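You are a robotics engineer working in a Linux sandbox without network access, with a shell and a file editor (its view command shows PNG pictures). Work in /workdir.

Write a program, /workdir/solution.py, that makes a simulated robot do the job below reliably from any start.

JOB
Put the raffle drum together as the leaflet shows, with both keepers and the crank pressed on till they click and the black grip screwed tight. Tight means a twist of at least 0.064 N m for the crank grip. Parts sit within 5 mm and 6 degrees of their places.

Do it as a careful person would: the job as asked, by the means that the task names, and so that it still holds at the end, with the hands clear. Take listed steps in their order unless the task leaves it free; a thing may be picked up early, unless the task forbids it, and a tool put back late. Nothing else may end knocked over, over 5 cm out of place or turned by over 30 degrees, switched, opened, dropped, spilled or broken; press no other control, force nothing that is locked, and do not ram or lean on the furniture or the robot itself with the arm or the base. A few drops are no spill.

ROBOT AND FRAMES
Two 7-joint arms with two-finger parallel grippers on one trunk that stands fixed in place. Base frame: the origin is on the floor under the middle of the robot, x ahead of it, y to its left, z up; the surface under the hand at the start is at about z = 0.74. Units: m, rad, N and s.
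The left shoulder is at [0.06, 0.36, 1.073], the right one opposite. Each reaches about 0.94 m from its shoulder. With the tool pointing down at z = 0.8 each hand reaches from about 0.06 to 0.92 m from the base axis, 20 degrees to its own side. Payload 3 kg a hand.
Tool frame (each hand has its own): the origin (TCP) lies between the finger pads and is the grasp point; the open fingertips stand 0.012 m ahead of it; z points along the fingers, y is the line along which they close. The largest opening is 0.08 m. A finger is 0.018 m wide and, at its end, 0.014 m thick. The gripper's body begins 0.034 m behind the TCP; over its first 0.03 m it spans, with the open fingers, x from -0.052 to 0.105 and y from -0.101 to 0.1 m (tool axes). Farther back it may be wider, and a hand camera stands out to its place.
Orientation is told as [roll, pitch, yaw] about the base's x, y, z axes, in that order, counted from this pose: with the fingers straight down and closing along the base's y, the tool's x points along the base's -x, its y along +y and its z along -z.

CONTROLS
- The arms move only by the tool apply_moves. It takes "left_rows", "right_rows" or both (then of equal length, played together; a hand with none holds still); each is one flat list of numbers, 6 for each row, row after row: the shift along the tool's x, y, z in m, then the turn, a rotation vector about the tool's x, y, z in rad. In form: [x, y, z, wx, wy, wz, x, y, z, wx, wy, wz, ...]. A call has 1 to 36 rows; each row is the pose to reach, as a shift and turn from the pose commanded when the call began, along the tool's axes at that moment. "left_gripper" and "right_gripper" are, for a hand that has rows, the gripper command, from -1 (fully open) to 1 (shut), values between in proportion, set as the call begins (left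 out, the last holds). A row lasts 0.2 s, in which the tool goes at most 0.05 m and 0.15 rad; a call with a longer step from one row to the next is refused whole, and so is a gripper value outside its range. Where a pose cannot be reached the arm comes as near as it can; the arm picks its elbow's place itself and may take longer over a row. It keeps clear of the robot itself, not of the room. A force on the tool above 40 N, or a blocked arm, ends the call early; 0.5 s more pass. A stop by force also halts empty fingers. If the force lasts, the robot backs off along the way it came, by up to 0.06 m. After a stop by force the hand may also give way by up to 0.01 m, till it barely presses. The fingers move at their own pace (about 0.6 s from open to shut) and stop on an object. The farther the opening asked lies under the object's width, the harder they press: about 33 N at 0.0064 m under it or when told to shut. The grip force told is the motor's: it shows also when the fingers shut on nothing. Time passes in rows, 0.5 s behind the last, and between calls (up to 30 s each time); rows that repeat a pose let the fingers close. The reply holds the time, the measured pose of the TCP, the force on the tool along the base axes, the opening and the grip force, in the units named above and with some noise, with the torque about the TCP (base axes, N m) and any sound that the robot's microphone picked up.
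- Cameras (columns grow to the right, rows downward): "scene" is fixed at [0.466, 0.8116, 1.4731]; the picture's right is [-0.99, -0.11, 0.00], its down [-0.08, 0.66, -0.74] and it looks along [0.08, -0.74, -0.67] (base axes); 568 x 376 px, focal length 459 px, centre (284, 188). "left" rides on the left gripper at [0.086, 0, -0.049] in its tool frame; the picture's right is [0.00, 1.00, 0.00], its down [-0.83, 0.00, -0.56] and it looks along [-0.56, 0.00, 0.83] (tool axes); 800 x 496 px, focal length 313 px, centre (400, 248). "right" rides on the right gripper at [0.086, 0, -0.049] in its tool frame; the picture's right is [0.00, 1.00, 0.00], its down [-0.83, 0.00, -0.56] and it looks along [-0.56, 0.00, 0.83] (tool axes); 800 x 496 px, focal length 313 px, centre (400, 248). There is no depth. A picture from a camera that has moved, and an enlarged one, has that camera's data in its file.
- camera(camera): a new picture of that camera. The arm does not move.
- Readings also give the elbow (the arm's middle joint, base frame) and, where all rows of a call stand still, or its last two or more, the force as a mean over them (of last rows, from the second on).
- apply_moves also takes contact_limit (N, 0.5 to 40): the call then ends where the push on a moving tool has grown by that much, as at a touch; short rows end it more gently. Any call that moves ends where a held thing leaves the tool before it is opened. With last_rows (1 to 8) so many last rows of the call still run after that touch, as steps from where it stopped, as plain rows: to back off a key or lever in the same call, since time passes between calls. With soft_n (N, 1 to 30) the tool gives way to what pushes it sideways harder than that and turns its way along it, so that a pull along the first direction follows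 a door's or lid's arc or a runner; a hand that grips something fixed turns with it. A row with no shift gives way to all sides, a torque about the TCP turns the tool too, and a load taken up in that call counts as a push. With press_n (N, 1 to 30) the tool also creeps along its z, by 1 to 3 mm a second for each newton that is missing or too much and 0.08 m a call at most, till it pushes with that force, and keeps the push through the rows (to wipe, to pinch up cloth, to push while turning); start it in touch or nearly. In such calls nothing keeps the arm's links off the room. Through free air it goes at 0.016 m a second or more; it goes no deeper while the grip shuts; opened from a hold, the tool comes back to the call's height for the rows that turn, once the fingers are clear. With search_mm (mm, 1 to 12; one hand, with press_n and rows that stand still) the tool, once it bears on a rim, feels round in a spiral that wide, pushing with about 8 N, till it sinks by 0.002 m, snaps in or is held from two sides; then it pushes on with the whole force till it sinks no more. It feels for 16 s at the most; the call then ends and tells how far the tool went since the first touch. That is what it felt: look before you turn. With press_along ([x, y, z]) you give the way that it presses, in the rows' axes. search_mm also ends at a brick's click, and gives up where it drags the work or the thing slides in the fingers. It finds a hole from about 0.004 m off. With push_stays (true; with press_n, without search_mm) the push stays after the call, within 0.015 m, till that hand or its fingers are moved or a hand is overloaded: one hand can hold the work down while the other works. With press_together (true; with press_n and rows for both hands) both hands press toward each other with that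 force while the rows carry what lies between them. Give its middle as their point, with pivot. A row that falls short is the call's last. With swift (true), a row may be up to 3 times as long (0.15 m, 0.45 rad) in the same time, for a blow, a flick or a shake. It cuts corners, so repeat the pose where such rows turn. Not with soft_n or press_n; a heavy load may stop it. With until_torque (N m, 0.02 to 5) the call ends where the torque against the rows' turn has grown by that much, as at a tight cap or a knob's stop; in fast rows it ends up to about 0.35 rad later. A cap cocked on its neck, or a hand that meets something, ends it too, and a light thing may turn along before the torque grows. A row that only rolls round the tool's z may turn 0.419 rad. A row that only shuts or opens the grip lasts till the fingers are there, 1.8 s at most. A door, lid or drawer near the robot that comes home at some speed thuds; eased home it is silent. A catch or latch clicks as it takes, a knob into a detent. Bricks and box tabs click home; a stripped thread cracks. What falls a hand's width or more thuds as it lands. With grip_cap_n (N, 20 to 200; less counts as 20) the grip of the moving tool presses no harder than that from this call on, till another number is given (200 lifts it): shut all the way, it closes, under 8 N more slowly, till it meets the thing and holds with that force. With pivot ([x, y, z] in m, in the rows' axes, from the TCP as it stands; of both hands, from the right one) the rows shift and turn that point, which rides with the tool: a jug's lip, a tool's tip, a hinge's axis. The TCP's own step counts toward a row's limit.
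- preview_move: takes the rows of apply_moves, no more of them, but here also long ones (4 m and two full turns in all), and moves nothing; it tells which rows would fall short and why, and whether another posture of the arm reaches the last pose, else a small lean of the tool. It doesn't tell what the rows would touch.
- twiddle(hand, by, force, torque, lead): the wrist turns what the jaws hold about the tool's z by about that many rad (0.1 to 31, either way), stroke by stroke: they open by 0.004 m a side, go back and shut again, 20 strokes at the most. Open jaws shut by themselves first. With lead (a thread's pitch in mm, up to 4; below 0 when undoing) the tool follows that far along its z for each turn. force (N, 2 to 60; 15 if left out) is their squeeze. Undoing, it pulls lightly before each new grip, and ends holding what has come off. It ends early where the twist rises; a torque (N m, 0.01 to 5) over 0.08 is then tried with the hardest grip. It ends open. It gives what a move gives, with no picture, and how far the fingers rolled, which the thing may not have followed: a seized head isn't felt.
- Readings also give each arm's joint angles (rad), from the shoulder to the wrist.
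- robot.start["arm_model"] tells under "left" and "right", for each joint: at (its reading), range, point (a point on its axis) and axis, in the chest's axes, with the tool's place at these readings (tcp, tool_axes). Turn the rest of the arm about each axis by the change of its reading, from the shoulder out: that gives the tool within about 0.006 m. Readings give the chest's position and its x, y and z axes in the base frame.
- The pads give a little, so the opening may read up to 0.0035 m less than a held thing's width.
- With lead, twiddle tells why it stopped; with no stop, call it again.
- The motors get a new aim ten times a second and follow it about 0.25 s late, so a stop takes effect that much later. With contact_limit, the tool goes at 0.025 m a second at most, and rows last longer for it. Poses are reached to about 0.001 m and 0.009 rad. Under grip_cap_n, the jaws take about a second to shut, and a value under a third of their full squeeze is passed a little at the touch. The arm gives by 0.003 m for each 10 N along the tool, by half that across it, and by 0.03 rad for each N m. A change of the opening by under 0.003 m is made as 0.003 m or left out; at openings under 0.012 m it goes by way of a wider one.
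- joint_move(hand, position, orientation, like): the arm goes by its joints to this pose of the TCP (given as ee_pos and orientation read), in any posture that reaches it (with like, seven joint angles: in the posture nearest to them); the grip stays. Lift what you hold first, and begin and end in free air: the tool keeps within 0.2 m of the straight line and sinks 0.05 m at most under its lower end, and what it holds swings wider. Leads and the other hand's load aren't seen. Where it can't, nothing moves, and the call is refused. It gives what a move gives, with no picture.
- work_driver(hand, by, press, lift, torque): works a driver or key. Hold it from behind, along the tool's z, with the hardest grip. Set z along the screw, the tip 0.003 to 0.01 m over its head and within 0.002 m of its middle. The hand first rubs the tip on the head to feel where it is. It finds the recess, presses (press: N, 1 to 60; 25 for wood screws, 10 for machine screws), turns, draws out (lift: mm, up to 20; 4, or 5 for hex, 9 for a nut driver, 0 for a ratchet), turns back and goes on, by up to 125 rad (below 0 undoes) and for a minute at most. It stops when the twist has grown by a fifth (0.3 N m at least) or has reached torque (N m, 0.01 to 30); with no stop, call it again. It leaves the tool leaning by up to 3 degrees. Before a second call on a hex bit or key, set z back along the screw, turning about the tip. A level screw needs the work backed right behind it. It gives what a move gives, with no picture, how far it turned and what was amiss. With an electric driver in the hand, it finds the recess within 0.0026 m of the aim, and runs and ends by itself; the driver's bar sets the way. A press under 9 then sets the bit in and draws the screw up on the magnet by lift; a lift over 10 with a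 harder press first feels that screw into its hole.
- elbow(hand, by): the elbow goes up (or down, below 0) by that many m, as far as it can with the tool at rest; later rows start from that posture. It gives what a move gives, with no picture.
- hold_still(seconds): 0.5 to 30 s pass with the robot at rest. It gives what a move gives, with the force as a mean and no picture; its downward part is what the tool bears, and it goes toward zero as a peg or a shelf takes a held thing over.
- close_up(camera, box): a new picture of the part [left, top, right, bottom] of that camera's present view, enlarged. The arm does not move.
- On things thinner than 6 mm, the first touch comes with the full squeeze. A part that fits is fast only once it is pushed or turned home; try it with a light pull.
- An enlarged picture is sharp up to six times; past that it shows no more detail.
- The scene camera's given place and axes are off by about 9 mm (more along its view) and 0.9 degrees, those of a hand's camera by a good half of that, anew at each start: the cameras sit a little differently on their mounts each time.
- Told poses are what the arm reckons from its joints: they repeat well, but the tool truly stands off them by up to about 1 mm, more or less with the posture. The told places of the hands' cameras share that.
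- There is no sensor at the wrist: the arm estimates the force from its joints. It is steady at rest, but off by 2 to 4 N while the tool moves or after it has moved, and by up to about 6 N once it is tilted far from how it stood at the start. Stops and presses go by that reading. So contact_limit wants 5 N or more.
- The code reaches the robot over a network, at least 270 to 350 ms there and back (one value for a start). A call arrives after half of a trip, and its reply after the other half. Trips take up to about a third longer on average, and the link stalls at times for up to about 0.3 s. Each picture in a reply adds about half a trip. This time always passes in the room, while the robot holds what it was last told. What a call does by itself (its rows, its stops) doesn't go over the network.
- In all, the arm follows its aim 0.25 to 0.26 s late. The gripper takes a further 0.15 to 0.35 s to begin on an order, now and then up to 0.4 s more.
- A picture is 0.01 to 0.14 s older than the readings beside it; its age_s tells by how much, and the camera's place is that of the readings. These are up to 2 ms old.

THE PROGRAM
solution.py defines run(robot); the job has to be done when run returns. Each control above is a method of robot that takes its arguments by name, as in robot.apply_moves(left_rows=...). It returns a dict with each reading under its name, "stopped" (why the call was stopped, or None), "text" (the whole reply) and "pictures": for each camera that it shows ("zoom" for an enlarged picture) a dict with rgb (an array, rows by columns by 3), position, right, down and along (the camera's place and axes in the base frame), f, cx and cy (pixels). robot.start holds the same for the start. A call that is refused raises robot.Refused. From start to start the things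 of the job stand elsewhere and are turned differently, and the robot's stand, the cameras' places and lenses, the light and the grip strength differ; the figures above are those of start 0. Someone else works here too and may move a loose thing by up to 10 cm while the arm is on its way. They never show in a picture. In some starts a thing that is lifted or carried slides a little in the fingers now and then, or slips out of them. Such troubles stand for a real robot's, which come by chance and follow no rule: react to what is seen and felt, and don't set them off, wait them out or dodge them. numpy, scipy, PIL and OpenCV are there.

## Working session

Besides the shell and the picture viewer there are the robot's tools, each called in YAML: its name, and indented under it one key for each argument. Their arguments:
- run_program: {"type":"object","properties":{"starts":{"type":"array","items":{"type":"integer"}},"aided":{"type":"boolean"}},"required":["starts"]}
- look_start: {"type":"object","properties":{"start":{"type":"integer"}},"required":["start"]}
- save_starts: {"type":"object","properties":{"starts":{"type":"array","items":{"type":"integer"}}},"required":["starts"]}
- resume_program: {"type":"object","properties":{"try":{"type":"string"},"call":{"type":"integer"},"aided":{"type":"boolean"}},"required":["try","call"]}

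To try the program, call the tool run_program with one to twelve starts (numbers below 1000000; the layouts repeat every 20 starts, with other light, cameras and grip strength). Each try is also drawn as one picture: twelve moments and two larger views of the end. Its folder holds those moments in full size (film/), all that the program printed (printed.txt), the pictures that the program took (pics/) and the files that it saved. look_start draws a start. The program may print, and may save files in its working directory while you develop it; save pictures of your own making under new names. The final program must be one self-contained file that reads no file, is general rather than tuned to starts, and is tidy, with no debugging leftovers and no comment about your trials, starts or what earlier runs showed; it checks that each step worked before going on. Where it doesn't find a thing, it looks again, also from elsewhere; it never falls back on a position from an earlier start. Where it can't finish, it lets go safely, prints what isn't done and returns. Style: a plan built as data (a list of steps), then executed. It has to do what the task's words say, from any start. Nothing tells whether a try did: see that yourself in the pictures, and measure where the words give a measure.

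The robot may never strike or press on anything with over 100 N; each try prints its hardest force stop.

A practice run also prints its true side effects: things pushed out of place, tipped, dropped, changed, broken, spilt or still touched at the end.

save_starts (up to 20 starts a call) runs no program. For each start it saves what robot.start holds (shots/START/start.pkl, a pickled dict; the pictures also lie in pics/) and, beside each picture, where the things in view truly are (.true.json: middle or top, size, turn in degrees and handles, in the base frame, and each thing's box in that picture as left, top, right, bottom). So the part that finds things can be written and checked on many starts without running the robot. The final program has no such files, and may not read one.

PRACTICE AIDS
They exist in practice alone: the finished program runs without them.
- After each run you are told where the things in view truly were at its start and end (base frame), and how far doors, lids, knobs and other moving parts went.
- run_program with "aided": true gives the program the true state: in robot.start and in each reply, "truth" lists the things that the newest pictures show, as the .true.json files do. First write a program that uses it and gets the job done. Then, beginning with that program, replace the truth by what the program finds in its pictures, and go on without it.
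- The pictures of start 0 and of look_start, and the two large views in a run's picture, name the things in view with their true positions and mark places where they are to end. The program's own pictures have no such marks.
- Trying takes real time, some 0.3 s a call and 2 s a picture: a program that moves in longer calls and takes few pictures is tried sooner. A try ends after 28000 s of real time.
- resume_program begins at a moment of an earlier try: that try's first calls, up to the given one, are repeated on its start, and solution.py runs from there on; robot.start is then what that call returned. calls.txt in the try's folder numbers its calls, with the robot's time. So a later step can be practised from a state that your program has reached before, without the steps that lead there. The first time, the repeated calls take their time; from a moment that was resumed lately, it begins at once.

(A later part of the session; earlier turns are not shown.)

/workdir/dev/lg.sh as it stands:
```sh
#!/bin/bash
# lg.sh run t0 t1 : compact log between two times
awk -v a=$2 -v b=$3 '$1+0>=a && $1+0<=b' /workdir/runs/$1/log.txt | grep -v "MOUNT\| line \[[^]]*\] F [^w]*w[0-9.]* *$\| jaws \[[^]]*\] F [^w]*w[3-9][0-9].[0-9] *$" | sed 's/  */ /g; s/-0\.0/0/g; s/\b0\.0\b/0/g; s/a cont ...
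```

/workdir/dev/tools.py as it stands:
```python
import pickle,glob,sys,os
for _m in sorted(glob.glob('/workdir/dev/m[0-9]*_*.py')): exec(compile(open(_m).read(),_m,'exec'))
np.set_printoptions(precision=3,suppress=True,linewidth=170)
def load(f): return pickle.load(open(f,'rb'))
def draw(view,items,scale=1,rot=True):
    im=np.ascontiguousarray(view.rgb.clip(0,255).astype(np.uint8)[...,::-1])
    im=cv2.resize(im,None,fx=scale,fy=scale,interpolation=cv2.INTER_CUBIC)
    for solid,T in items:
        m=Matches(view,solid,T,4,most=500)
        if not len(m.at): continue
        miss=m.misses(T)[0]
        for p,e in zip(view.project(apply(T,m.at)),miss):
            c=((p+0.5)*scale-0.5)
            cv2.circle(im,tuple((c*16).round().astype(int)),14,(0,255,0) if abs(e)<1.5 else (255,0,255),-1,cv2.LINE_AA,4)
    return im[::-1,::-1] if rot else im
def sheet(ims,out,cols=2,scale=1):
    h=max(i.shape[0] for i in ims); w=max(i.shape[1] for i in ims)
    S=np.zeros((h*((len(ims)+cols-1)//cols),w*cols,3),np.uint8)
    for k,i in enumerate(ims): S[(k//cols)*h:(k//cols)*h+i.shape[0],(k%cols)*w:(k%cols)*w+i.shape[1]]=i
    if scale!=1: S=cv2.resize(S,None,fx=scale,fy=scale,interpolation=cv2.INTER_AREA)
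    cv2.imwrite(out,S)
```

run_program:
  starts: [100,105,106,107,108,109,113,114,116,117,118,119]

```text
start 100: the program ran to its end; ended at 864 s after 432 calls; force stops 0; side effects: none; picture: runs/029_start100/film.png
truly, at the start (base frame, m): raffle base middle [0.691, 0.147, 0.753], turned -84.0 degrees; forked post middle [0.702, -0.063, 0.746], turned -2.0 degrees; forked post middle [0.704, -0.141, 0.746], turned 4.0 degrees; ticket drum middle [0.76, 0.396, 0.795], turned -171.0 degrees; raffle sign middle [0.552, 0.244, 0.768], turned -79.0 degrees; brass keeper middle [0.488, 0.117, 0.748], turned -15.0 degrees; brass keeper middle [0.49, 0.349, 0.748], turned 8.0 degrees; drum crank middle [0.539, 0.004, 0.75], turned 87.0 degrees; crank grip middle [0.487, 0.04, 0.752], turned 25.0 degrees; sign rest middle [0.552, 0.244, 0.747], turned -79.0 degrees; number card middle [0.588, 0.601, 0.754], turned -89.0 degrees; number card middle [0.506, 0.601, 0.754], turned -92.0 degrees; card rest middle [0.629, 0.635, 0.746], turned -90.0 degrees; heading card middle [0.695, 0.635, 0.754], turned -89.0 degrees; number card middle [0.588, 0.669, 0.754], turned -88.0 degrees; number card middle [0.506, 0.669, 0.754], turned -90.0 degrees
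truly, at the end (base frame, m): raffle base middle [0.691, 0.147, 0.753], turned -84.0 degrees; forked post middle [0.692, 0.239, 0.818], turned 96.0 degrees; forked post middle [0.711, 0.056, 0.818], turned 96.0 degrees; ticket drum middle [0.702, 0.14, 0.866], turned 176.0 degrees; raffle sign middle [0.634, 0.14, 0.78], turned -84.0 degrees; brass keeper middle [0.692, 0.239, 0.887], turned -84.0 degrees; brass keeper middle [0.711, 0.056, 0.887], turned 96.0 degrees; drum crank middle [0.713, 0.035, 0.839], turned 167.0 degrees; crank grip middle [0.715, 0.016, 0.811], turned 6.0 degrees; number card middle [0.506, 0.601, 0.754], turned -92.0 degrees; number card middle [0.506, 0.669, 0.754], turned -90.0 degrees; number card middle [0.588, 0.601, 0.754], turned -89.0 degrees
The raffle drum is put together.

start 105: the program ran to its end; ended at 1180 s after 589 calls; force stops 0; side effects: none; picture: runs/029_start105/film.png
truly, at the start (base frame, m): raffle base middle [0.58, -0.018, 0.753], turned 3.0 degrees; forked post middle [0.595, -0.195, 0.746], turned 13.0 degrees; forked post middle [0.639, -0.292, 0.746], turned -5.0 degrees; ticket drum middle [0.631, 0.237, 0.795], turned -157.0 degrees; raffle sign middle [0.399, 0.037, 0.768], turned -95.0 degrees; brass keeper middle [0.37, 0.317, 0.748], turned -32.0 degrees; brass keeper middle [0.389, 0.184, 0.748], turned 130.0 degrees; drum crank middle [0.438, -0.164, 0.75], turned 146.0 degrees; crank grip middle [0.453, -0.241, 0.752], turned -156.0 degrees; number card middle [0.488, 0.451, 0.754], turned -89.0 degrees; heading card middle [0.595, 0.485, 0.754], turned -89.0 degrees; leaflet middle [0.877, 0.054, 0.873], turned -89.0 degrees; card rest middle [0.529, 0.485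, 0.746], turned -90.0 degrees; sign rest middle [0.399, 0.037, 0.747], turned -95.0 degrees; number card middle [0.406, 0.451, 0.754], turned -92.0 degrees; number card middle [0.488, 0.519, 0.754], turned -88.0 degrees
truly, at the end (base frame, m): raffle base middle [0.555, -0.023, 0.753], turned 58.0 degrees; forked post middle [0.497, -0.095, 0.818], turned 57.0 degrees; forked post middle [0.596, 0.06, 0.818], turned 58.0 degrees; ticket drum middle [0.552, -0.009, 0.866], turned -41.0 degrees; raffle sign middle [0.604, -0.054, 0.78], turned -122.0 degrees; brass keeper middle [0.596, 0.06, 0.887], turned 57.0 degrees; brass keeper middle [0.497, -0.095, 0.887], turned 57.0 degrees; drum crank middle [0.608, 0.079, 0.839], turned -36.0 degrees; crank grip middle [0.619, 0.095, 0.811], turned -33.0 degrees; number card middle [0.406, 0.519, 0.754], turned -90.0 degrees; number card middle [0.406, 0.451, 0.754], turned -92.0 degrees; number card middle [0.488, 0.519, 0.754], turned -88.0 degrees; number card middle [0.488, 0.451, 0.754], turned -89.0 degrees; card rest middle [0.529, 0.485, 0.746], turned -90.0 degrees; heading card middle [0.595, 0.485, 0.754], turned -89.0 degrees
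Setback while trying to lay the drum in the forks: the drum isn't where it was.
Setback while trying to start the grip on the crank's stud: found no way to turn the crank.
The raffle drum is put together.

start 106: the program ran to its end; ended at 524 s after 268 calls; force stops 0; side effects: none; picture: runs/029_start106/film.png
truly, at the start (base frame, m): raffle base middle [0.708, 0.036, 0.753], turned -4.0 degrees; forked post middle [0.68, -0.197, 0.746], turned 0.0 degrees; forked post middle [0.811, -0.298, 0.746], turned -11.0 degrees; ticket drum middle [0.645, 0.242, 0.795], turned -180.0 degrees; raffle sign middle [0.541, -0.063, 0.768], turned -88.0 degrees; brass keeper middle [0.673, 0.371, 0.748], turned -81.0 degrees; brass keeper middle [0.531, 0.1, 0.748], turned -7.0 degrees; drum crank middle [0.54, -0.227, 0.75], turned -115.0 degrees; crank grip middle [0.635, -0.317, 0.752], turned -108.0 degrees; number card middle [0.638, 0.451, 0.754], turned -89.0 degrees; number card middle [0.556, 0.451, 0.754], turned -92.0 degrees; sign rest middle [0.541, -0.063, 0.747], turned -88.0 degrees; card rest middle [0.679, 0.485, 0.746], turned -90.0 degrees; heading card middle [0.745, 0.485, 0.754], turned -89.0 degrees; number card middle [0.638, 0.519, 0.754], turned -88.0 degrees; number card middle [0.556, 0.519, 0.754], turned -90.0 degrees
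truly, at the end (base frame, m): raffle base middle [0.708, 0.035, 0.753], turned -4.0 degrees; forked post middle [0.785, 0.135, 0.764], turned 86.0 degrees; forked post middle [0.617, 0.052, 0.818], turned 175.0 degrees; ticket drum middle [0.645, 0.242, 0.795], turned -180.0 degrees; raffle sign middle [0.541, -0.063, 0.768], turned -88.0 degrees; brass keeper middle [0.673, 0.371, 0.748], turned -81.0 degrees; brass keeper middle [0.531, 0.1, 0.748], turned -7.0 degrees; drum crank middle [0.54, -0.227, 0.75], turned -115.0 degrees; crank grip middle [0.635, -0.317, 0.752], turned -108.0 degrees; number card middle [0.556, 0.519, 0.754], turned -90.0 degrees; number card middle [0.556, 0.451, 0.754], turned -92.0 degrees
Setback while trying to stand both posts in the base: the post isn't where it was.
Setback while trying to stand both posts in the base: the post slipped out of the fingers.
Setback while trying to stand both posts in the base: the post slipped out of the fingers.
Setback while trying to stand both posts in the base: can't find the post.
Not done: stand both posts in the base; set the sign in its slot; lay the drum in the forks; press both keepers on till they click; see which side of the drum the hatch is on; press the crank on till it clicks; start the grip on the crank's stud; screw the grip tight; let the crank hang down; check the drum with the hands clear.

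start 107: the program ran to its end; ended at 1370 s after 580 calls; force stops 0; side effects: none; picture: runs/029_start107/film.png
truly, at the start (base frame, m): raffle base middle [0.578, 0.103, 0.753], turned 95.0 degrees; forked post middle [0.483, -0.074, 0.746], turned 3.0 degrees; forked post middle [0.657, -0.178, 0.746], turned 9.0 degrees; ticket drum middle [0.529, 0.368, 0.795], turned -163.0 degrees; raffle sign middle [0.431, 0.132, 0.768], turned -114.0 degrees; brass keeper middle [0.353, 0.136, 0.748], turned 63.0 degrees; brass keeper middle [0.436, 0.244, 0.748], turned 71.0 degrees; drum crank middle [0.343, -0.118, 0.75], turned 114.0 degrees; crank grip middle [0.379, 0.034, 0.752], turned -8.0 degrees; sign rest middle [0.431, 0.132, 0.747], turned -114.0 degrees; leaflet middle [0.801, 0.166, 0.873], turned -93.0 degrees; number card middle [0.438, 0.551, 0.754], turned -89.0 degrees; number card middle [0.356, 0.551, 0.754], turned -92.0 degrees
truly, at the end (base frame, m): raffle base middle [0.548, 0.075, 0.753], turned 75.0 degrees; forked post middle [0.515, -0.011, 0.818], turned -105.0 degrees; forked post middle [0.562, 0.167, 0.818], turned -105.0 degrees; ticket drum middle [0.541, 0.086, 0.866], turned 165.0 degrees; raffle sign middle [0.604, 0.06, 0.78], turned -105.0 degrees; brass keeper middle [0.515, -0.011, 0.887], turned 75.0 degrees; brass keeper middle [0.562, 0.167, 0.887], turned 75.0 degrees; drum crank middle [0.568, 0.188, 0.839], turned 166.0 degrees; crank grip middle [0.572, 0.206, 0.811], turned -15.0 degrees; number card middle [0.356, 0.551, 0.754], turned -92.0 degrees; number card middle [0.438, 0.551, 0.754], turned -89.0 degrees; number card middle [0.356, 0.619, 0.754], turned -90.0 degrees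; number card middle [0.438, 0.619, 0.754], turned -88.0 degrees; card rest middle [0.479, 0.585, 0.746], turned -90.0 degrees; heading card middle [0.545, 0.585, 0.754], turned -89.0 degrees
The raffle drum is put together.

start 108: the program ran to its end; ended at 1098 s after 554 calls; force stops 0; side effects: none; picture: runs/029_start108/film.png
truly, at the start (base frame, m): raffle base middle [0.724, 0.052, 0.753], turned -34.0 degrees; forked post middle [0.724, -0.141, 0.746], turned -3.0 degrees; forked post middle [0.739, -0.241, 0.746], turned 1.0 degrees; ticket drum middle [0.721, 0.281, 0.795], turned -176.0 degrees; raffle sign middle [0.52, -0.017, 0.768], turned -97.0 degrees; brass keeper middle [0.556, 0.419, 0.748], turned 43.0 degrees; brass keeper middle [0.514, 0.238, 0.748], turned -107.0 degrees; drum crank middle [0.545, -0.179, 0.75], turned 85.0 degrees; crank grip middle [0.882, -0.293, 0.752], turned 39.0 degrees; number card middle [0.638, 0.501, 0.754], turned -89.0 degrees; sign rest middle [0.52, -0.017, 0.747], turned -97.0 degrees; number card middle [0.556, 0.501, 0.754], turned -92.0 degrees; card rest middle [0.679, 0.535, 0.746], turned -90.0 degrees; heading card middle [0.745, 0.535, 0.754], turned -89.0 degrees; number card middle [0.638, 0.569, 0.754], turned -88.0 degrees; number card middle [0.556, 0.569, 0.754], turned -90.0 degrees
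truly, at the end (base frame, m): raffle base middle [0.709, 0.059, 0.753], turned -77.0 degrees; forked post middle [0.698, 0.151, 0.818], turned 103.0 degrees; forked post middle [0.739, -0.029, 0.818], turned 103.0 degrees; ticket drum middle [0.721, 0.053, 0.866], turned 14.0 degrees; raffle sign middle [0.652, 0.045, 0.78], turned -77.0 degrees; brass keeper middle [0.739, -0.029, 0.887], turned 104.0 degrees; brass keeper middle [0.698, 0.151, 0.887], turned -77.0 degrees; drum crank middle [0.745, -0.049, 0.839], turned 14.0 degrees; crank grip middle [0.75, -0.068, 0.811], turned 13.0 degrees; number card middle [0.556, 0.501, 0.754], turned -92.0 degrees; number card middle [0.556, 0.569, 0.754], turned -90.0 degrees
The raffle drum is put together.

start 109: the program ran to its end; ended at 1270 s after 609 calls; force stops 0; side effects: none; picture: runs/029_start109/film.png
truly, at the start (base frame, m): raffle base middle [0.511, 0.103, 0.753], turned -70.0 degrees; forked post middle [0.56, -0.097, 0.746], turned -11.0 degrees; forked post middle [0.459, -0.2, 0.746], turned -2.0 degrees; ticket drum middle [0.536, 0.34, 0.795], turned 179.0 degrees; raffle sign middle [0.355, 0.107, 0.768], turned -87.0 degrees; brass keeper middle [0.398, 0.385, 0.748], turned -2.0 degrees; brass keeper middle [0.368, 0.249, 0.748], turned 166.0 degrees; drum crank middle [0.337, -0.044, 0.75], turned -179.0 degrees; crank grip middle [0.309, -0.144, 0.752], turned 116.0 degrees; leaflet middle [0.779, 0.015, 0.873], turned -97.0 degrees; number card middle [0.438, 0.551, 0.754], turned -89.0 degrees; heading card middle [0.545, 0.585, 0.754], turned -89.0 degrees; card rest middle [0.479, 0.585, 0.746], turned -90.0 degrees; sign rest middle [0.355,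 0.107, 0.747], turned -87.0 degrees; number card middle [0.438, 0.619, 0.754], turned -88.0 degrees
truly, at the end (base frame, m): raffle base middle [0.501, 0.102, 0.753], turned -84.0 degrees; forked post middle [0.521, 0.012, 0.818], turned -84.0 degrees; forked post middle [0.502, 0.195, 0.818], turned -84.0 degrees; ticket drum middle [0.513, 0.094, 0.866], turned -175.0 degrees; raffle sign middle [0.444, 0.096, 0.78], turned -84.0 degrees; brass keeper middle [0.502, 0.195, 0.887], turned 95.0 degrees; brass keeper middle [0.521, 0.012, 0.887], turned -84.0 degrees; drum crank middle [0.523, -0.01, 0.839], turned -177.0 degrees; crank grip middle [0.525, -0.029, 0.811], turned 5.0 degrees; number card middle [0.356, 0.551, 0.754], turned -92.0 degrees; number card middle [0.438, 0.551, 0.754], turned -89.0 degrees; number card middle [0.356, 0.619, 0.754], turned -90.0 degrees; number card middle [0.438, 0.619, 0.754], turned -88.0 degrees; card rest middle [0.479, 0.585, 0.746], turned -90.0 degrees; heading card middle [0.545, 0.585, 0.754], turned -89.0 degrees
Setback while trying to press the crank on till it clicks: the crank isn't where it was.
Setback while trying to start the grip on the crank's stud: the grip was held amiss and has been put down.
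The raffle drum is put together.

start 113: the program ran to its end; ended at 913 s after 468 calls; force stops 1, the hardest at 40 N; side effects: none; picture: runs/029_start113/film.png
truly, at the start (base frame, m): raffle base middle [0.571, 0.062, 0.753], turned -92.0 degrees; forked post middle [0.598, -0.12, 0.746], turned -11.0 degrees; forked post middle [0.632, -0.224, 0.746], turned 16.0 degrees; ticket drum middle [0.603, 0.28, 0.795], turned -174.0 degrees; raffle sign middle [0.435, 0.075, 0.768], turned -67.0 degrees; brass keeper middle [0.727, 0.057, 0.748], turned -54.0 degrees; brass keeper middle [0.426, 0.353, 0.748], turned 43.0 degrees; drum crank middle [0.423, -0.08, 0.75], turned -62.0 degrees; crank grip middle [0.5, -0.247, 0.752], turned -151.0 degrees; sign rest middle [0.435, 0.075, 0.747], turned -67.0 degrees; number card middle [0.456, 0.501, 0.754], turned -92.0 degrees; number card middle [0.538, 0.501, 0.754], turned -89.0 degrees; card rest middle [0.579, 0.535, 0.746], turned -90.0 degrees; number card middle [0.456, 0.569, 0.754], turned -90.0 degrees; number card middle [0.538, 0.569, 0.754], turned -88.0 degrees; heading card middle [0.645, 0.535, 0.754], turned -89.0 degrees
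truly, at the end (base frame, m): raffle base middle [0.596, 0.064, 0.753], turned -94.0 degrees; forked post middle [0.612, 0.155, 0.818], turned 86.0 degrees; forked post middle [0.6, -0.029, 0.818], turned 86.0 degrees; ticket drum middle [0.605, 0.054, 0.866], turned -4.0 degrees; raffle sign middle [0.539, 0.067, 0.78], turned 87.0 degrees; brass keeper middle [0.453, -0.02, 0.748], turned -46.0 degrees; brass keeper middle [0.426, 0.353, 0.748], turned 43.0 degrees; drum crank middle [0.423, -0.08, 0.75], turned -62.0 degrees; crank grip middle [0.497, -0.243, 0.752], turned 141.0 degrees; number card middle [0.456, 0.501, 0.754], turned -92.0 degrees; number card middle [0.456, 0.569, 0.754], turned -90.0 degrees; number card middle [0.538, 0.501, 0.754], turned -89.0 degrees; number card middle [0.538, 0.569, 0.754], turned -88.0 degrees; card rest middle [0.579, 0.535, 0.746], turned -90.0 degrees
Setback while trying to set the sign in its slot: the sign slipped out of the fingers.
Setback while trying to set the sign in its slot: the sign slipped out of the fingers.
Setback while trying to press both keepers on till they click: the fingers met something on the way to the keeper.
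Setback while trying to press both keepers on till they click: the fingers met something on the way to the keeper.
Setback while trying to press both keepers on till they click: the fingers met something on the way to the keeper.
Setback while trying to press both keepers on till they click: the fingers met something on the way to the keeper.
Not done: press both keepers on till they click; see which side of the drum the hatch is on; press the crank on till it clicks; start the grip on the crank's stud; screw the grip tight; let the crank hang down; check the drum with the hands clear.

start 114: the program ran to its end; ended at 993 s after 501 calls; force stops 0; side effects: none; picture: runs/029_start114/film.png
truly, at the start (base frame, m): raffle base middle [0.631, 0.12, 0.753], turned 21.0 degrees; forked post middle [0.698, -0.087, 0.746], turned 9.0 degrees; forked post middle [0.547, -0.202, 0.746], turned -6.0 degrees; ticket drum middle [0.664, 0.347, 0.795], turned 167.0 degrees; raffle sign middle [0.429, 0.194, 0.768], turned -89.0 degrees; brass keeper middle [0.476, 0.312, 0.748], turned 177.0 degrees; brass keeper middle [0.433, 0.065, 0.748], turned -157.0 degrees; drum crank middle [0.502, -0.107, 0.75], turned -165.0 degrees; crank grip middle [0.415, -0.219, 0.752], turned 179.0 degrees; sign rest middle [0.429, 0.194, 0.747], turned -89.0 degrees; number card middle [0.538, 0.551, 0.754], turned -89.0 degrees
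truly, at the end (base frame, m): raffle base middle [0.601, 0.119, 0.753], turned 59.0 degrees; forked post middle [0.641, 0.203, 0.818], turned 59.0 degrees; forked post middle [0.545, 0.046, 0.818], turned 59.0 degrees; ticket drum middle [0.597, 0.131, 0.866], turned 149.0 degrees; raffle sign middle [0.651, 0.088, 0.78], turned -121.0 degrees; brass keeper middle [0.545, 0.046, 0.887], turned -121.0 degrees; brass keeper middle [0.641, 0.203, 0.887], turned -121.0 degrees; drum crank middle [0.652, 0.221, 0.839], turned -37.0 degrees; crank grip middle [0.662, 0.237, 0.811], turned -31.0 degrees; number card middle [0.456, 0.551, 0.754], turned -92.0 degrees; number card middle [0.456, 0.619, 0.754], turned -90.0 degrees; number card middle [0.538, 0.551, 0.754], turned -89.0 degrees; number card middle [0.538, 0.619, 0.754], turned -88.0 degrees; card rest middle [0.579, 0.585, 0.746], turned -90.0 degrees
Setback while trying to screw the grip tight: found no way to get at the grip.
The raffle drum is put together.

start 116: the program ran to its end; ended at 1163 s after 590 calls; force stops 0; side effects: none; picture: runs/029_start116/film.png
truly, at the start (base frame, m): raffle base middle [0.557, -0.016, 0.753], turned -65.0 degrees; forked post middle [0.532, -0.207, 0.746], turned 1.0 degrees; forked post middle [0.578, -0.31, 0.746], turned 10.0 degrees; ticket drum middle [0.451, 0.221, 0.795], turned 179.0 degrees; raffle sign middle [0.36, -0.052, 0.768], turned -93.0 degrees; brass keeper middle [0.384, 0.341, 0.748], turned -170.0 degrees; brass keeper middle [0.385, 0.061, 0.748], turned -119.0 degrees; drum crank middle [0.374, -0.235, 0.75], turned -17.0 degrees; crank grip middle [0.374, -0.151, 0.752], turned -167.0 degrees; leaflet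 middle [0.816, -0.013, 0.873], turned -95.0 degrees; number card middle [0.438, 0.451, 0.754], turned -89.0 degrees; sign rest middle [0.36, -0.052, 0.747], turned -93.0 degrees; heading card middle [0.545, 0.485, 0.754], turned -89.0 degrees; card rest middle [0.479, 0.485, 0.746], turned -90.0 degrees; number card middle [0.356, 0.451, 0.754], turned -92.0 degrees; number card middle [0.438, 0.519, 0.754], turned -88.0 degrees
truly, at the end (base frame, m): raffle base middle [0.568, -0.016, 0.753], turned -78.0 degrees; forked post middle [0.596, -0.104, 0.818], turned 102.0 degrees; forked post middle [0.559, 0.077, 0.818], turned 102.0 degrees; ticket drum middle [0.579, -0.022, 0.866], turned -171.0 degrees; raffle sign middle [0.511, -0.027, 0.78], turned -78.0 degrees; brass keeper middle [0.559, 0.077, 0.887], turned -78.0 degrees; brass keeper middle [0.596, -0.104, 0.887], turned -78.0 degrees; drum crank middle [0.6, -0.125, 0.839], turned -173.0 degrees; crank grip middle [0.604, -0.144, 0.811], turned 12.0 degrees; number card middle [0.356, 0.519, 0.754], turned -90.0 degrees; number card middle [0.356, 0.451, 0.754], turned -92.0 degrees; number card middle [0.438, 0.519, 0.754], turned -88.0 degrees; number card middle [0.438, 0.451, 0.754], turned -89.0 degrees; card rest middle [0.479, 0.485, 0.746], turned -90.0 degrees; heading card middle [0.545, 0.485, 0.754], turned -89.0 degrees
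Setback while trying to set the sign in its slot: the sign doesn't go in.
The raffle drum is put together.

start 117: the program ran to its end; ended at 933 s after 444 calls; force stops 0; side effects: none; picture: runs/029_start117/film.png
truly, at the start (base frame, m): raffle base middle [0.524, 0.119, 0.753], turned -85.0 degrees; forked post middle [0.553, -0.063, 0.746], turned 4.0 degrees; forked post middle [0.531, -0.159, 0.746], turned 12.0 degrees; ticket drum middle [0.575, 0.406, 0.795], turned 179.0 degrees; raffle sign middle [0.333, 0.194, 0.768], turned -82.0 degrees; brass keeper middle [0.309, 0.433, 0.748], turned 167.0 degrees; brass keeper middle [0.404, 0.308, 0.748], turned -98.0 degrees; drum crank middle [0.303, 0.036, 0.75], turned -84.0 degrees; crank grip middle [0.388, -0.006, 0.752], turned 44.0 degrees; leaflet middle [0.785, 0.081, 0.873], turned -84.0 degrees; sign rest middle [0.333, 0.194, 0.747], turned -82.0 degrees; heading card middle [0.545, 0.635, 0.754], turned -89.0 degrees; number card middle [0.438, 0.601, 0.754], turned -89.0 degrees; card rest middle [0.479, 0.635, 0.746], turned -90.0 degrees
truly, at the end (base frame, m): raffle base middle [0.524, 0.119, 0.753], turned -85.0 degrees; forked post middle [0.542, 0.028, 0.818], turned 95.0 degrees; forked post middle [0.525, 0.212, 0.818], turned -85.0 degrees; ticket drum middle [0.535, 0.112, 0.866], turned 6.0 degrees; raffle sign middle [0.466, 0.114, 0.78], turned -85.0 degrees; brass keeper middle [0.525, 0.212, 0.887], turned -85.0 degrees; brass keeper middle [0.542, 0.028, 0.887], turned -84.0 degrees; drum crank middle [0.545, 0.007, 0.839], turned 6.0 degrees; crank grip middle [0.547, -0.012, 0.811], turned 5.0 degrees; number card middle [0.356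, 0.601, 0.754], turned -92.0 degrees; number card middle [0.438, 0.601, 0.754], turned -89.0 degrees; number card middle [0.356, 0.669, 0.754], turned -90.0 degrees; number card middle [0.438, 0.669, 0.754], turned -88.0 degrees; card rest middle [0.479, 0.635, 0.746], turned -90.0 degrees; heading card middle [0.545, 0.635, 0.754], turned -89.0 degrees
The raffle drum is put together.

start 118: the program ran to its end; ended at 1048 s after 544 calls; force stops 0; side effects: none; picture: runs/029_start118/film.png
truly, at the start (base frame, m): raffle base middle [0.506, 0.145, 0.753], turned -87.0 degrees; forked post middle [0.523, -0.042, 0.746], turned 11.0 degrees; forked post middle [0.612, -0.161, 0.746], turned 7.0 degrees; ticket drum middle [0.579, 0.385, 0.795], turned -169.0 degrees; raffle sign middle [0.369, 0.14, 0.768], turned -86.0 degrees; brass keeper middle [0.377, 0.374, 0.748], turned 172.0 degrees; brass keeper middle [0.675, 0.188, 0.748], turned -19.0 degrees; drum crank middle [0.423, -0.139, 0.75], turned -110.0 degrees; crank grip middle [0.367, 0.01, 0.752], turned -148.0 degrees; sign rest middle [0.369, 0.14, 0.747], turned -86.0 degrees; number card middle [0.488, 0.601, 0.754], turned -89.0 degrees; heading card middle [0.595, 0.635, 0.754], turned -89.0 degrees; number card middle [0.406, 0.601, 0.754], turned -92.0 degrees; card rest middle [0.529, 0.635, 0.746], turned -90.0 degrees; number card middle [0.488, 0.669, 0.754], turned -88.0 degrees; leaflet middle [0.854, 0.025, 0.873], turned -94.0 degrees
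truly, at the end (base frame, m): raffle base middle [0.506, 0.145, 0.753], turned -87.0 degrees; forked post middle [0.52, 0.054, 0.818], turned -87.0 degrees; forked post middle [0.512, 0.238, 0.818], turned -87.0 degrees; ticket drum middle [0.516, 0.137, 0.866], turned -168.0 degrees; raffle sign middle [0.448, 0.142, 0.78], turned -87.0 degrees; brass keeper middle [0.512, 0.238, 0.887], turned -87.0 degrees; brass keeper middle [0.52, 0.054, 0.887], turned -87.0 degrees; drum crank middle [0.521, 0.032, 0.893], turned -11.0 degrees; crank grip middle [0.45, -0.004, 0.752], turned 49.0 degrees; number card middle [0.406, 0.601, 0.754], turned -92.0 degrees; number card middle [0.488, 0.601, 0.754], turned -89.0 degrees; number card middle [0.406, 0.669, 0.754], turned -90.0 degrees; number card middle [0.488, 0.669, 0.754], turned -88.0 degrees; card rest middle [0.529, 0.635, 0.746], turned -90.0 degrees
Setback while trying to stand both posts in the base: the fingers met something on the way to the post.
Setback while trying to press the crank on till it clicks: the crank slipped out of the fingers.
Setback while trying to start the grip on the crank's stud: the grip slipped out of the fingers.
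Setback while trying to start the grip on the crank's stud: the fingers met something on the way to the grip.
Setback while trying to start the grip on the crank's stud: the fingers met something on the way to the grip.
Setback while trying to start the grip on the crank's stud: the fingers met something on the way to the grip.
Not done: start the grip on the crank's stud; screw the grip tight; let the crank hang down; check the drum with the hands clear.

start 119: the program ran to its end; ended at 1412 s after 683 calls; force stops 0; side effects: none; picture: runs/029_start119/film.png
truly, at the start (base frame, m): raffle base middle [0.683, 0.063, 0.753], turned -91.0 degrees; forked post middle [0.799, -0.129, 0.746], turned -1.0 degrees; forked post middle [0.804, -0.219, 0.746], turned -1.0 degrees; ticket drum middle [0.708, 0.305, 0.795], turned -179.0 degrees; raffle sign middle [0.549, -0.004, 0.768], turned -79.0 degrees; brass keeper middle [0.517, -0.13, 0.748], turned 33.0 degrees; brass keeper middle [0.522, 0.372, 0.748], turned 165.0 degrees; drum crank middle [0.587, -0.144, 0.75], turned 27.0 degrees; crank grip middle [0.67, -0.265, 0.752], turned -91.0 degrees; sign rest middle [0.549, -0.004, 0.747], turned -79.0 degrees; number card middle [0.556, 0.501, 0.754], turned -92.0 degrees; number card middle [0.638, 0.501, 0.754], turned -89.0 degrees
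truly, at the end (base frame, m): raffle base middle [0.683, 0.063, 0.753], turned -91.0 degrees; forked post middle [0.695, 0.154, 0.818], turned 89.0 degrees; forked post middle [0.691, -0.03, 0.818], turned 89.0 degrees; ticket drum middle [0.693, 0.054, 0.866], turned 176.0 degrees; raffle sign middle [0.625, 0.064, 0.78], turned -91.0 degrees; brass keeper middle [0.695, 0.154, 0.887], turned 88.0 degrees; brass keeper middle [0.691, -0.03, 0.887], turned 88.0 degrees; drum crank middle [0.69, -0.051, 0.839], turned 177.0 degrees; crank grip middle [0.689, -0.07, 0.811], turned -1.0 degrees; number card middle [0.556, 0.501, 0.754], turned -92.0 degrees; number card middle [0.556, 0.569, 0.754], turned -90.0 degrees
Setback while trying to stand both posts in the base: the post slipped out of the fingers.
Setback while trying to lay the drum in the forks: the drum isn't where it was.
Setback while trying to press the crank on till it clicks: the crank slipped out of the fingers.
Setback while trying to press the crank on till it clicks: the crank slipped out of the fingers.
Setback while trying to start the grip on the crank's stud: the grip slipped out of the fingers.
The raffle drum is put together.
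```

```bash
cd /workdir
grep -n "PRINT\|force on the tool above\|stopped in row.*40\|blocked" runs/029_start113/log.txt | sed 's/  */ /g' | cut -c1-200 | head -8; awk '/on the way to the keeper/{n++; if(n==2){for(i=NR-9;i<NR;i++)print a[i]}} {a[NR]=$0}' runs/029_start113/log.txt | sed 's/  */ /g' | cut -c1-150; echo; awk '/on the way to the grip/{n++; if(n==2){for(i=NR-9;i<NR;i++)print a[i]}} {a[NR]=$0}' runs/029_start118/log.txt | sed 's/  */ /g' | cut -c1-150; grep "examine grip\|search grip" runs/029_start118/log.txt
```

```text
153: 258.1 PRINT Setback while trying to set the sign in its slot: the sign slipped out of the fingers.
213: 445.4 PRINT Setback while trying to set the sign in its slot: the sign slipped out of the fingers.
361: 741.9 PRINT Setback while trying to press both keepers on till they click: the fingers met something on the way to the keeper.
388: 797.3 PRINT Setback while trying to press both keepers on till they click: the fingers met something on the way to the keeper.
415: 850.6 PRINT Setback while trying to press both keepers on till they click: the fingers met something on the way to the keeper.
445: 903.8 PRINT Setback while trying to press both keepers on till they click: the fingers met something on the way to the keeper.
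447: 912.4 PRINT Not done: press both keepers on till they click; see which side of the drum the hatch is on; press the crank on till it clicks; start the grip on the crank's stud; screw the grip tigh
 775.6 MOUNT keeper
 775.6 BRING keeper keeper
 775.6 PICK keeper left g[3] c2.4 at[0.453, -0.02, 0.741]
 775.6 TAKE keeper left g[3] c2.4 at[0.453, -0.02, 0.741]
 780.9 . l jaws [0.3 -0.2 0.3 | 0.0 -0.1 -0.0] F [0.2, 0.1, -1.9] w49.4 
 790.9 sight keeper [87] 1.00/1.00 [-0.1 -0.1 -1.5 | -0.0 -0.0 0.6] 
 790.9 sight keeper [87] 0.97/1.00 [0.1 -0.2 -1.0 | 0.0 0.0 0.2] 
 793.1 . l line [-0.6 -0.8 -0.2 | -0.0 0.0 -0.1] F [1.1, 0.7, 0.2] w49.4 
 797.3 . l touch [0.0 -0.9 -3.2 | 0.1 0.0 -0.1] F [0.5, 0.3, 0.4] w49.4 stopped in row 15 (left hand): the force on the tool changed by as muc 

 963.5 MOUNT crank
 963.5 MOUNT grip
 963.5 PICK grip right g[] c2.1 at[0.43, 0.006, 0.748]
 963.5 TAKE grip right g[] c2.1 at[0.43, 0.006, 0.748]
 975.1 . r jaws [0.3 0.2 -0.5 | 0.1 0.0 0.1] F [1.8, -1.1, 0.7] w48.3 
 979.1 sight grip [115] 0.91/1.00 [-0.5 -0.6 2.1 | -0.4 -0.1 -0.1] 
 979.1 sight grip [115] 0.91/1.00 [-0.0 -0.0 0.0 | 0.0 -0.0 0.0] 
 980.8 . r line [-0.1 0.0 -0.0 | 0.2 -0.1 0.2] F [0.0, -2.5, 0.9] w48.3 
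 985.0 . r touch [0.4 0.1 -1.3 | 0.1 -0.1 0.1] F [3.4, -3.0, 1.8] w48.3 stopped in row 15 (right hand): the force on the tool changed by as mu 
  34.4   search grip [0.348, -0.0, 0.752] True
 874.2   search grip [0.43, 0.005, 0.75] True
 907.3   examine grip [102, 103, 104, 105] ([0.43, 0.005, 0.75], [0.96, 0.23, 0.18])
```

```bash
cd /workdir; W=140 dev/lg.sh 029_start113 240 640 | grep -v "sight \(leaf\|drum\|post\|crank\|grip\|keeper\|sign rest\)\| touch \[[^s]*$\|on_a_seat\|TAKE\|height\|BRING" | sed 's/stopped in row \([0-9]*\) ([a-z]* hand)/STOP/; s/vs grasp.*\] //' | head -60
```

```text
 242.3 . l jaws [0.2 -0.2 0 | 0 0 0] F [-1.5, 0.2, 0.3] w22.0 
 246.1 sight sign [24] 0.99/0.79 [0.7 -0.7 -0.4 | 0 0 0] 
 246.1 sight sign [24] 0.99/0.79 [0.1 0 -0.2 | 0 0 0] 
 251.4 sight sign [25] 0.98/0.77 [0 -0.1 -0.1 | 0 0 0.1] 
 251.4 sight sign [24, 25] 0.98/0.79 [0 0 0 | 0 0 0] 
 254.6 . l jaws [-0.1 0.2 -0.2 | 0 0 -0.1] F [-1.8, 0.1, -0.4] w5.7 
 256.4 SEAT sign left g[0] c0.4 at[0.513, 0.062, 0.756]
 258.1 . l swing [-3.2 15.8 98.0 | -1.9 0.6 -1.0] F [-2.5, 1.8, 1.1] w0.0 stopped (left hand): the held thing left the tool; the commanded p
 258.1 PRINT Setback while trying to set the sign in its slot: the sign slipped out of the fingers.
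 258.1 SURVEY
 286.1 sight base [26, 28, 30, 32] 0.96/0.82 [-1.7 0.1 1.9 | 0 0 -0.1] 
 286.1 search sign [0.481, 0.097, 0.745] False
 319.6 examine sign [34, 35, 36, 37] ([0.482, 0.093, 0.747], [0.05, 0.97, 0.25])
 319.6 MAKE_ROOM sign
 348.6 sight base [38] 0.90/0.42 [1.1 -0.6 -1.3 | 0 0 0.1] 
 348.6 sight base [38] 0.92/0.42 [0.1 0 -0.2 | 0 0 0] 
 354.1 sight base [39] 1.00/0.51 [0.4 0.2 -0.2 | 0 0 0] 
 354.1 sight base [38, 39] 0.98/0.52 [-0.2 -0.1 0.1 | 0 0 0] 
 364.7 SURVEY
 396.9 sight base [40, 42, 44, 46] 0.96/0.82 [-1.4 -2.1 1.9 | 0 0 -1.3] 
 396.9 sight sign [40, 42, 44, 46] 0.82/1.00 [-0.7 0.7 0.1 | 0 0.3 0.1] 
 396.9 PICK sign left g[] c2.7 at[0.482, 0.094, 0.748]
 408.0 sight sign [48] 0.93/1.00 [0.7 -0.7 0.5 | 0 -0.4 -0.1] 
 408.0 sight sign [48] 0.93/1.00 [0 -0.1 0 | 0 0 0] 
 414.0 sight sign [49] 0.85/1.00 [0 -0.2 0.2 | 0 0.1 0] 
 414.0 sight sign [48, 49] 0.90/1.00 [0 0 -0.1 | 0 0 0] 
 419.6 PUT sign left g[] c1.8 at[0.532, -0.167, 0.744]
 445.4 . l swing [0.3 0.2 -224.5 | -0.1 0.1 0] F [-0.3, -0.4, -2.5] w0.0 stopped (left hand): the held thing left the tool; the commanded po
 445.4 PRINT Setback while trying to set the sign in its slot: the sign slipped out of the fingers.
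 445.4 SURVEY
 476.3 sight base [50, 52, 54, 56] 0.96/0.79 [-0.1 -0.2 0.7 | 0 0 0.1] 
 476.3 search sign [0.53, -0.195, 0.745] False
 509.2 examine sign [58, 59, 60, 61] ([0.53, -0.195, 0.745], [0, 1.0, 0])
 509.2 PICK sign left g[9] c0.8 at[0.53, -0.195, 0.745]
 534.0 sight sign [62] 0.97/1.00 [-1.5 -2.0 -0.8 | 0 0 0] 
 534.0 sight sign [62] 0.97/1.00 [-0.1 -0.3 0 | 0 0 0] 
 539.6 sight sign [63] 0.89/1.00 [0 0.2 0.3 | 0 0 0] 
 539.6 sight sign [62, 63] 0.91/1.00 [-0.1 -0.2 -0.2 | 0 0 0] 
 545.1 HAND_OVER sign right g[15] c0.8 at[0.518, 0, 0.94]
 550.7 load sign 64 0.46 0.88 [1.6 0.2 -2.1 | 0 -0.2 -0.2] SLID3
 553.8 . r jaws [-0.5 0.4 -0.3 | 0.1 0 0.1] F [-0.4, -0.4, -0.8] w22.0 
 558.9 sight sign [65] 0.75/0.67 [-0.2 -0.5 0 | -0.4 0 0.8] 
 558.9 sight sign [65] 0.75/0.67 [-0.1 0 0 | 0 0 0] 
 564.4 sight sign [66] 0.71/0.75 [0.2 0.4 -0.2 | -0.3 0.3 -0.5] 
 564.4 sight sign [65, 66] 0.64/0.75 [0.2 0 -0.1 | 0.1 -0.1 0.3] 
 568.2 . r jaws [-0.4 0.5 -0.8 | -0.2 -0.2 -0.3] F [1.6, 1.3, 3.4] w6.0 
 578.5 HAND_OVER sign left g[0] c0.7 at[0.518, 0, 0.94]
 579.8 load sign 67 0.83 0.92 [-0.2 -0.3 -1.1 | -0.3 1.4 -0.4] SLID3
 583.7 . l jaws [0.2 0.2 -0.2 | 0.1 0.2 0.1] F [0.4, -0.2, 0.4] w21.7 
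 587.0 sight sign [68] 0.95/0.88 [0.1 1.0 -0.1 | 0.8 0.2 0] 
 587.0 sight sign [68] 0.99/0.88 [0 0 0 | 0 0.1 0] 
 593.1 sight sign [69] 0.97/0.89 [0 0 -0.2 | 0.1 0.3 0] 
 593.1 sight sign [68, 69] 0.97/0.89 [-0.3 0.1 -0.4 | 0 0.4 0] 
 596.2 . l jaws [-0.2 -0.1 -0.2 | -0.3 0.1 -0.2] F [-0.7, 0.6, 0] w6.0 
 597.7 . r jaws [-0.4 -0.2 0.3 | 0.1 -0.1 0.1] F [0.7, 1.8, 2.6] w22.0 
 604.8 SEAT sign left g[0] c0.3 at[0.538, 0.068, 0.759]
 608.5 load sign 70 0.93 0.96 [1.2 -0.1 -0.7 | -0.1 -0.5 0.2] SLID3
 608.5 sight base [70] 0.95/0.26 [1.8 -0.2 -2.2 | 0 0 -0.1] 
 612.8 load sign 71 0.99 0.99 [0 0 0 | 0 0 -0.1] 
 612.8 sight base [70, 71] 0.97/0.25 [-0.3 0.2 -0.5 | 0 0 0.3] 
```

```bash
cd /workdir; W=140 dev/lg.sh 029_start106 30 640 | grep "PRINT\|search post\|examine\|SEAT\|PICK\|HAND\|heard\|sight post.* 0\.[0-5]" | sed 's/stopped in row \([0-9]*\) ([a-z]* hand)/STOP/; s/Setback while trying to//' | head -30
```

```text
 34.9 search post [0.627, -0.198, 0.749] True
 34.9 search post [0.758, -0.289, 0.749] True
 34.9 PICK post right g[5] c0.3 at[0.627, -0.198, 0.749]
 61.8 sight post [5] 0.24/1.00 [0 3.9 -1.4 | 2.0 0 0] 
 61.8 PRINT  stand both posts in the base: the post isn't where it was.
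 95.1 search post [0.71, -0.225, 0.748] True
 121.3 examine post [14, 15, 16, 17] ([0.71, -0.225, 0.748], [1.0, 0, 0])
 121.3 PICK post right g[5] c1.1 at[0.758, -0.289, 0.749]
 138.0 sight post [18] 0.96/1.00 [-2.6 -0.8 2.4 | 0.1 0 0] 
 143.5 sight post [18, 19] 0.95/1.00 [0 0.2 0 | 0 0 0] 
 149.2 HAND_OVER post left g[0] c0.7 at[0.618, 0, 0.94]
 167.0 sight post [21] 0.90/0.96 [2.5 0.8 0.5 | -0.2 -0.7 0.1] 
 167.0 sight post [21] 0.89/0.96 [0.2 0 0.4 | 0 0.1 -0.1] 
 173.3 sight post [21, 22] 0.92/1.00 [0.1 0.1 0.1 | 0 0.1 -0.1] 
 185.5 SEAT post left g[0] c0.3 at[0.618, 0.051, 0.768]
 209.1 sight post [25] 0.90/0.79 [-0.6 -0.2 0.2 | -0.1 0.1 0] seat[-0.6 -0.2 0.2 | -0.1 0.1 0]
 209.1 PICK post right g[5] c0.3 at[0.71, -0.225, 0.748]
 222.4 sight post [26] 0.91/1.00 [-1.9 -0.7 1.6 | 0.1 0 0] 
 228.2 sight post [26, 27] 0.93/1.00 [0 0.1 0 | 0 0 0] 
 233.8 HAND_OVER post left g[1] c1.3 at[0.618, 0, 0.94]
 251.0 sight post [29] 0.94/0.92 [1.7 -0.1 0.5 | -0.2 -0.9 -0.2] 
 251.0 sight post [29] 0.93/0.91 [0.1 0 0.2 | 0 0 0] 
 256.4 sight post [30] 0.92/0.94 [0 0.2 -0.4 | 0 0 -0.1] 
 267.8 SEAT post left g[1] c1.1 at[0.801, 0.038, 0.767]
 271.8 PRINT  stand both posts in the base: the post slipped out of the fingers.
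 305.0 sight post [32, 34, 36, 38] 0.90/0.83 [0.9 0.1 -0.6 | 0 -0.2 -0.7] seat[0.3 -0.1 -0.5 | -0.1 0 -0.7]
 305.0 search post [0.824, 0.17, 0.747] True
 333.5 examine post [39, 40, 41, 42] ([0.825, 0.17, 0.746], [1.0, 0, 0])
 333.5 PICK post left g[5] c1.3 at[0.825, 0.17, 0.746]
 354.0 sight post [44] 0.95/1.00 [-0.2 0.2 -0.1 | 0 0 0] 
```

```bash
cd /workdir; export OMP_NUM_THREADS=1; W=140 dev/lg.sh 029_start106 355 640 | grep "PRINT\|search post\|examine\|SEAT\|PICK\|HAND\|heard" | sed 's/stopped in row \([0-9]*\) ([a-z]* hand)/STOP/; s/Setback while trying to//' | head -12; grep "stopped" runs/029_start113/log.txt | grep -v "changed by\|left the tool" | cut -c1-200; W=140 dev/lg.sh 029_start113 419 446;  python3 dev/rec.py 029_start106 54 55 56 57
```

```text
 359.8 HAND_OVER post right g[1] c1.3 at[0.618, 0, 0.94]
 395.6 SEAT post right g[1] c1.8 at[0.801, 0.037, 0.768]
 398.1 PRINT  stand both posts in the base: the post slipped out of the fingers.
 430.2 search post [0.539, 0.52, 0.747] False
 459.2 examine post [56, 57, 58, 59] False
 491.2 search post [0.532, 0.445, 0.761] False
 524.3 examine post [68, 69, 70, 71] False
 524.3 PRINT  stand both posts in the base: can't find the post.
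 524.3 PRINT Not done: stand both posts in the base; set the sign in its slot; lay the drum in the forks; press both keepers on till they cl
 850.6      . l touch [0.0 -0.2 -1.9 | 0.1 0.3 0.2] F [-0.6, 0.8, -0.2] w49.4 stopped in row 15 (left hand): the force on the tool passed its limit   
 419.6 BRING sign sign
 419.6 PUT sign left g[] c1.8 at[0.532, -0.167, 0.744]
 445.4 . l swing [0.3 0.2 -224.5 | -0.1 0.1 0] F [-0.3, -0.4, -2.5] w0.0 stopped (left hand): the held thing left the tool; the commanded po
 445.4 PRINT Setback while trying to set the sign in its slot: the sign slipped out of the fingers.
 445.4 SURVEY
```

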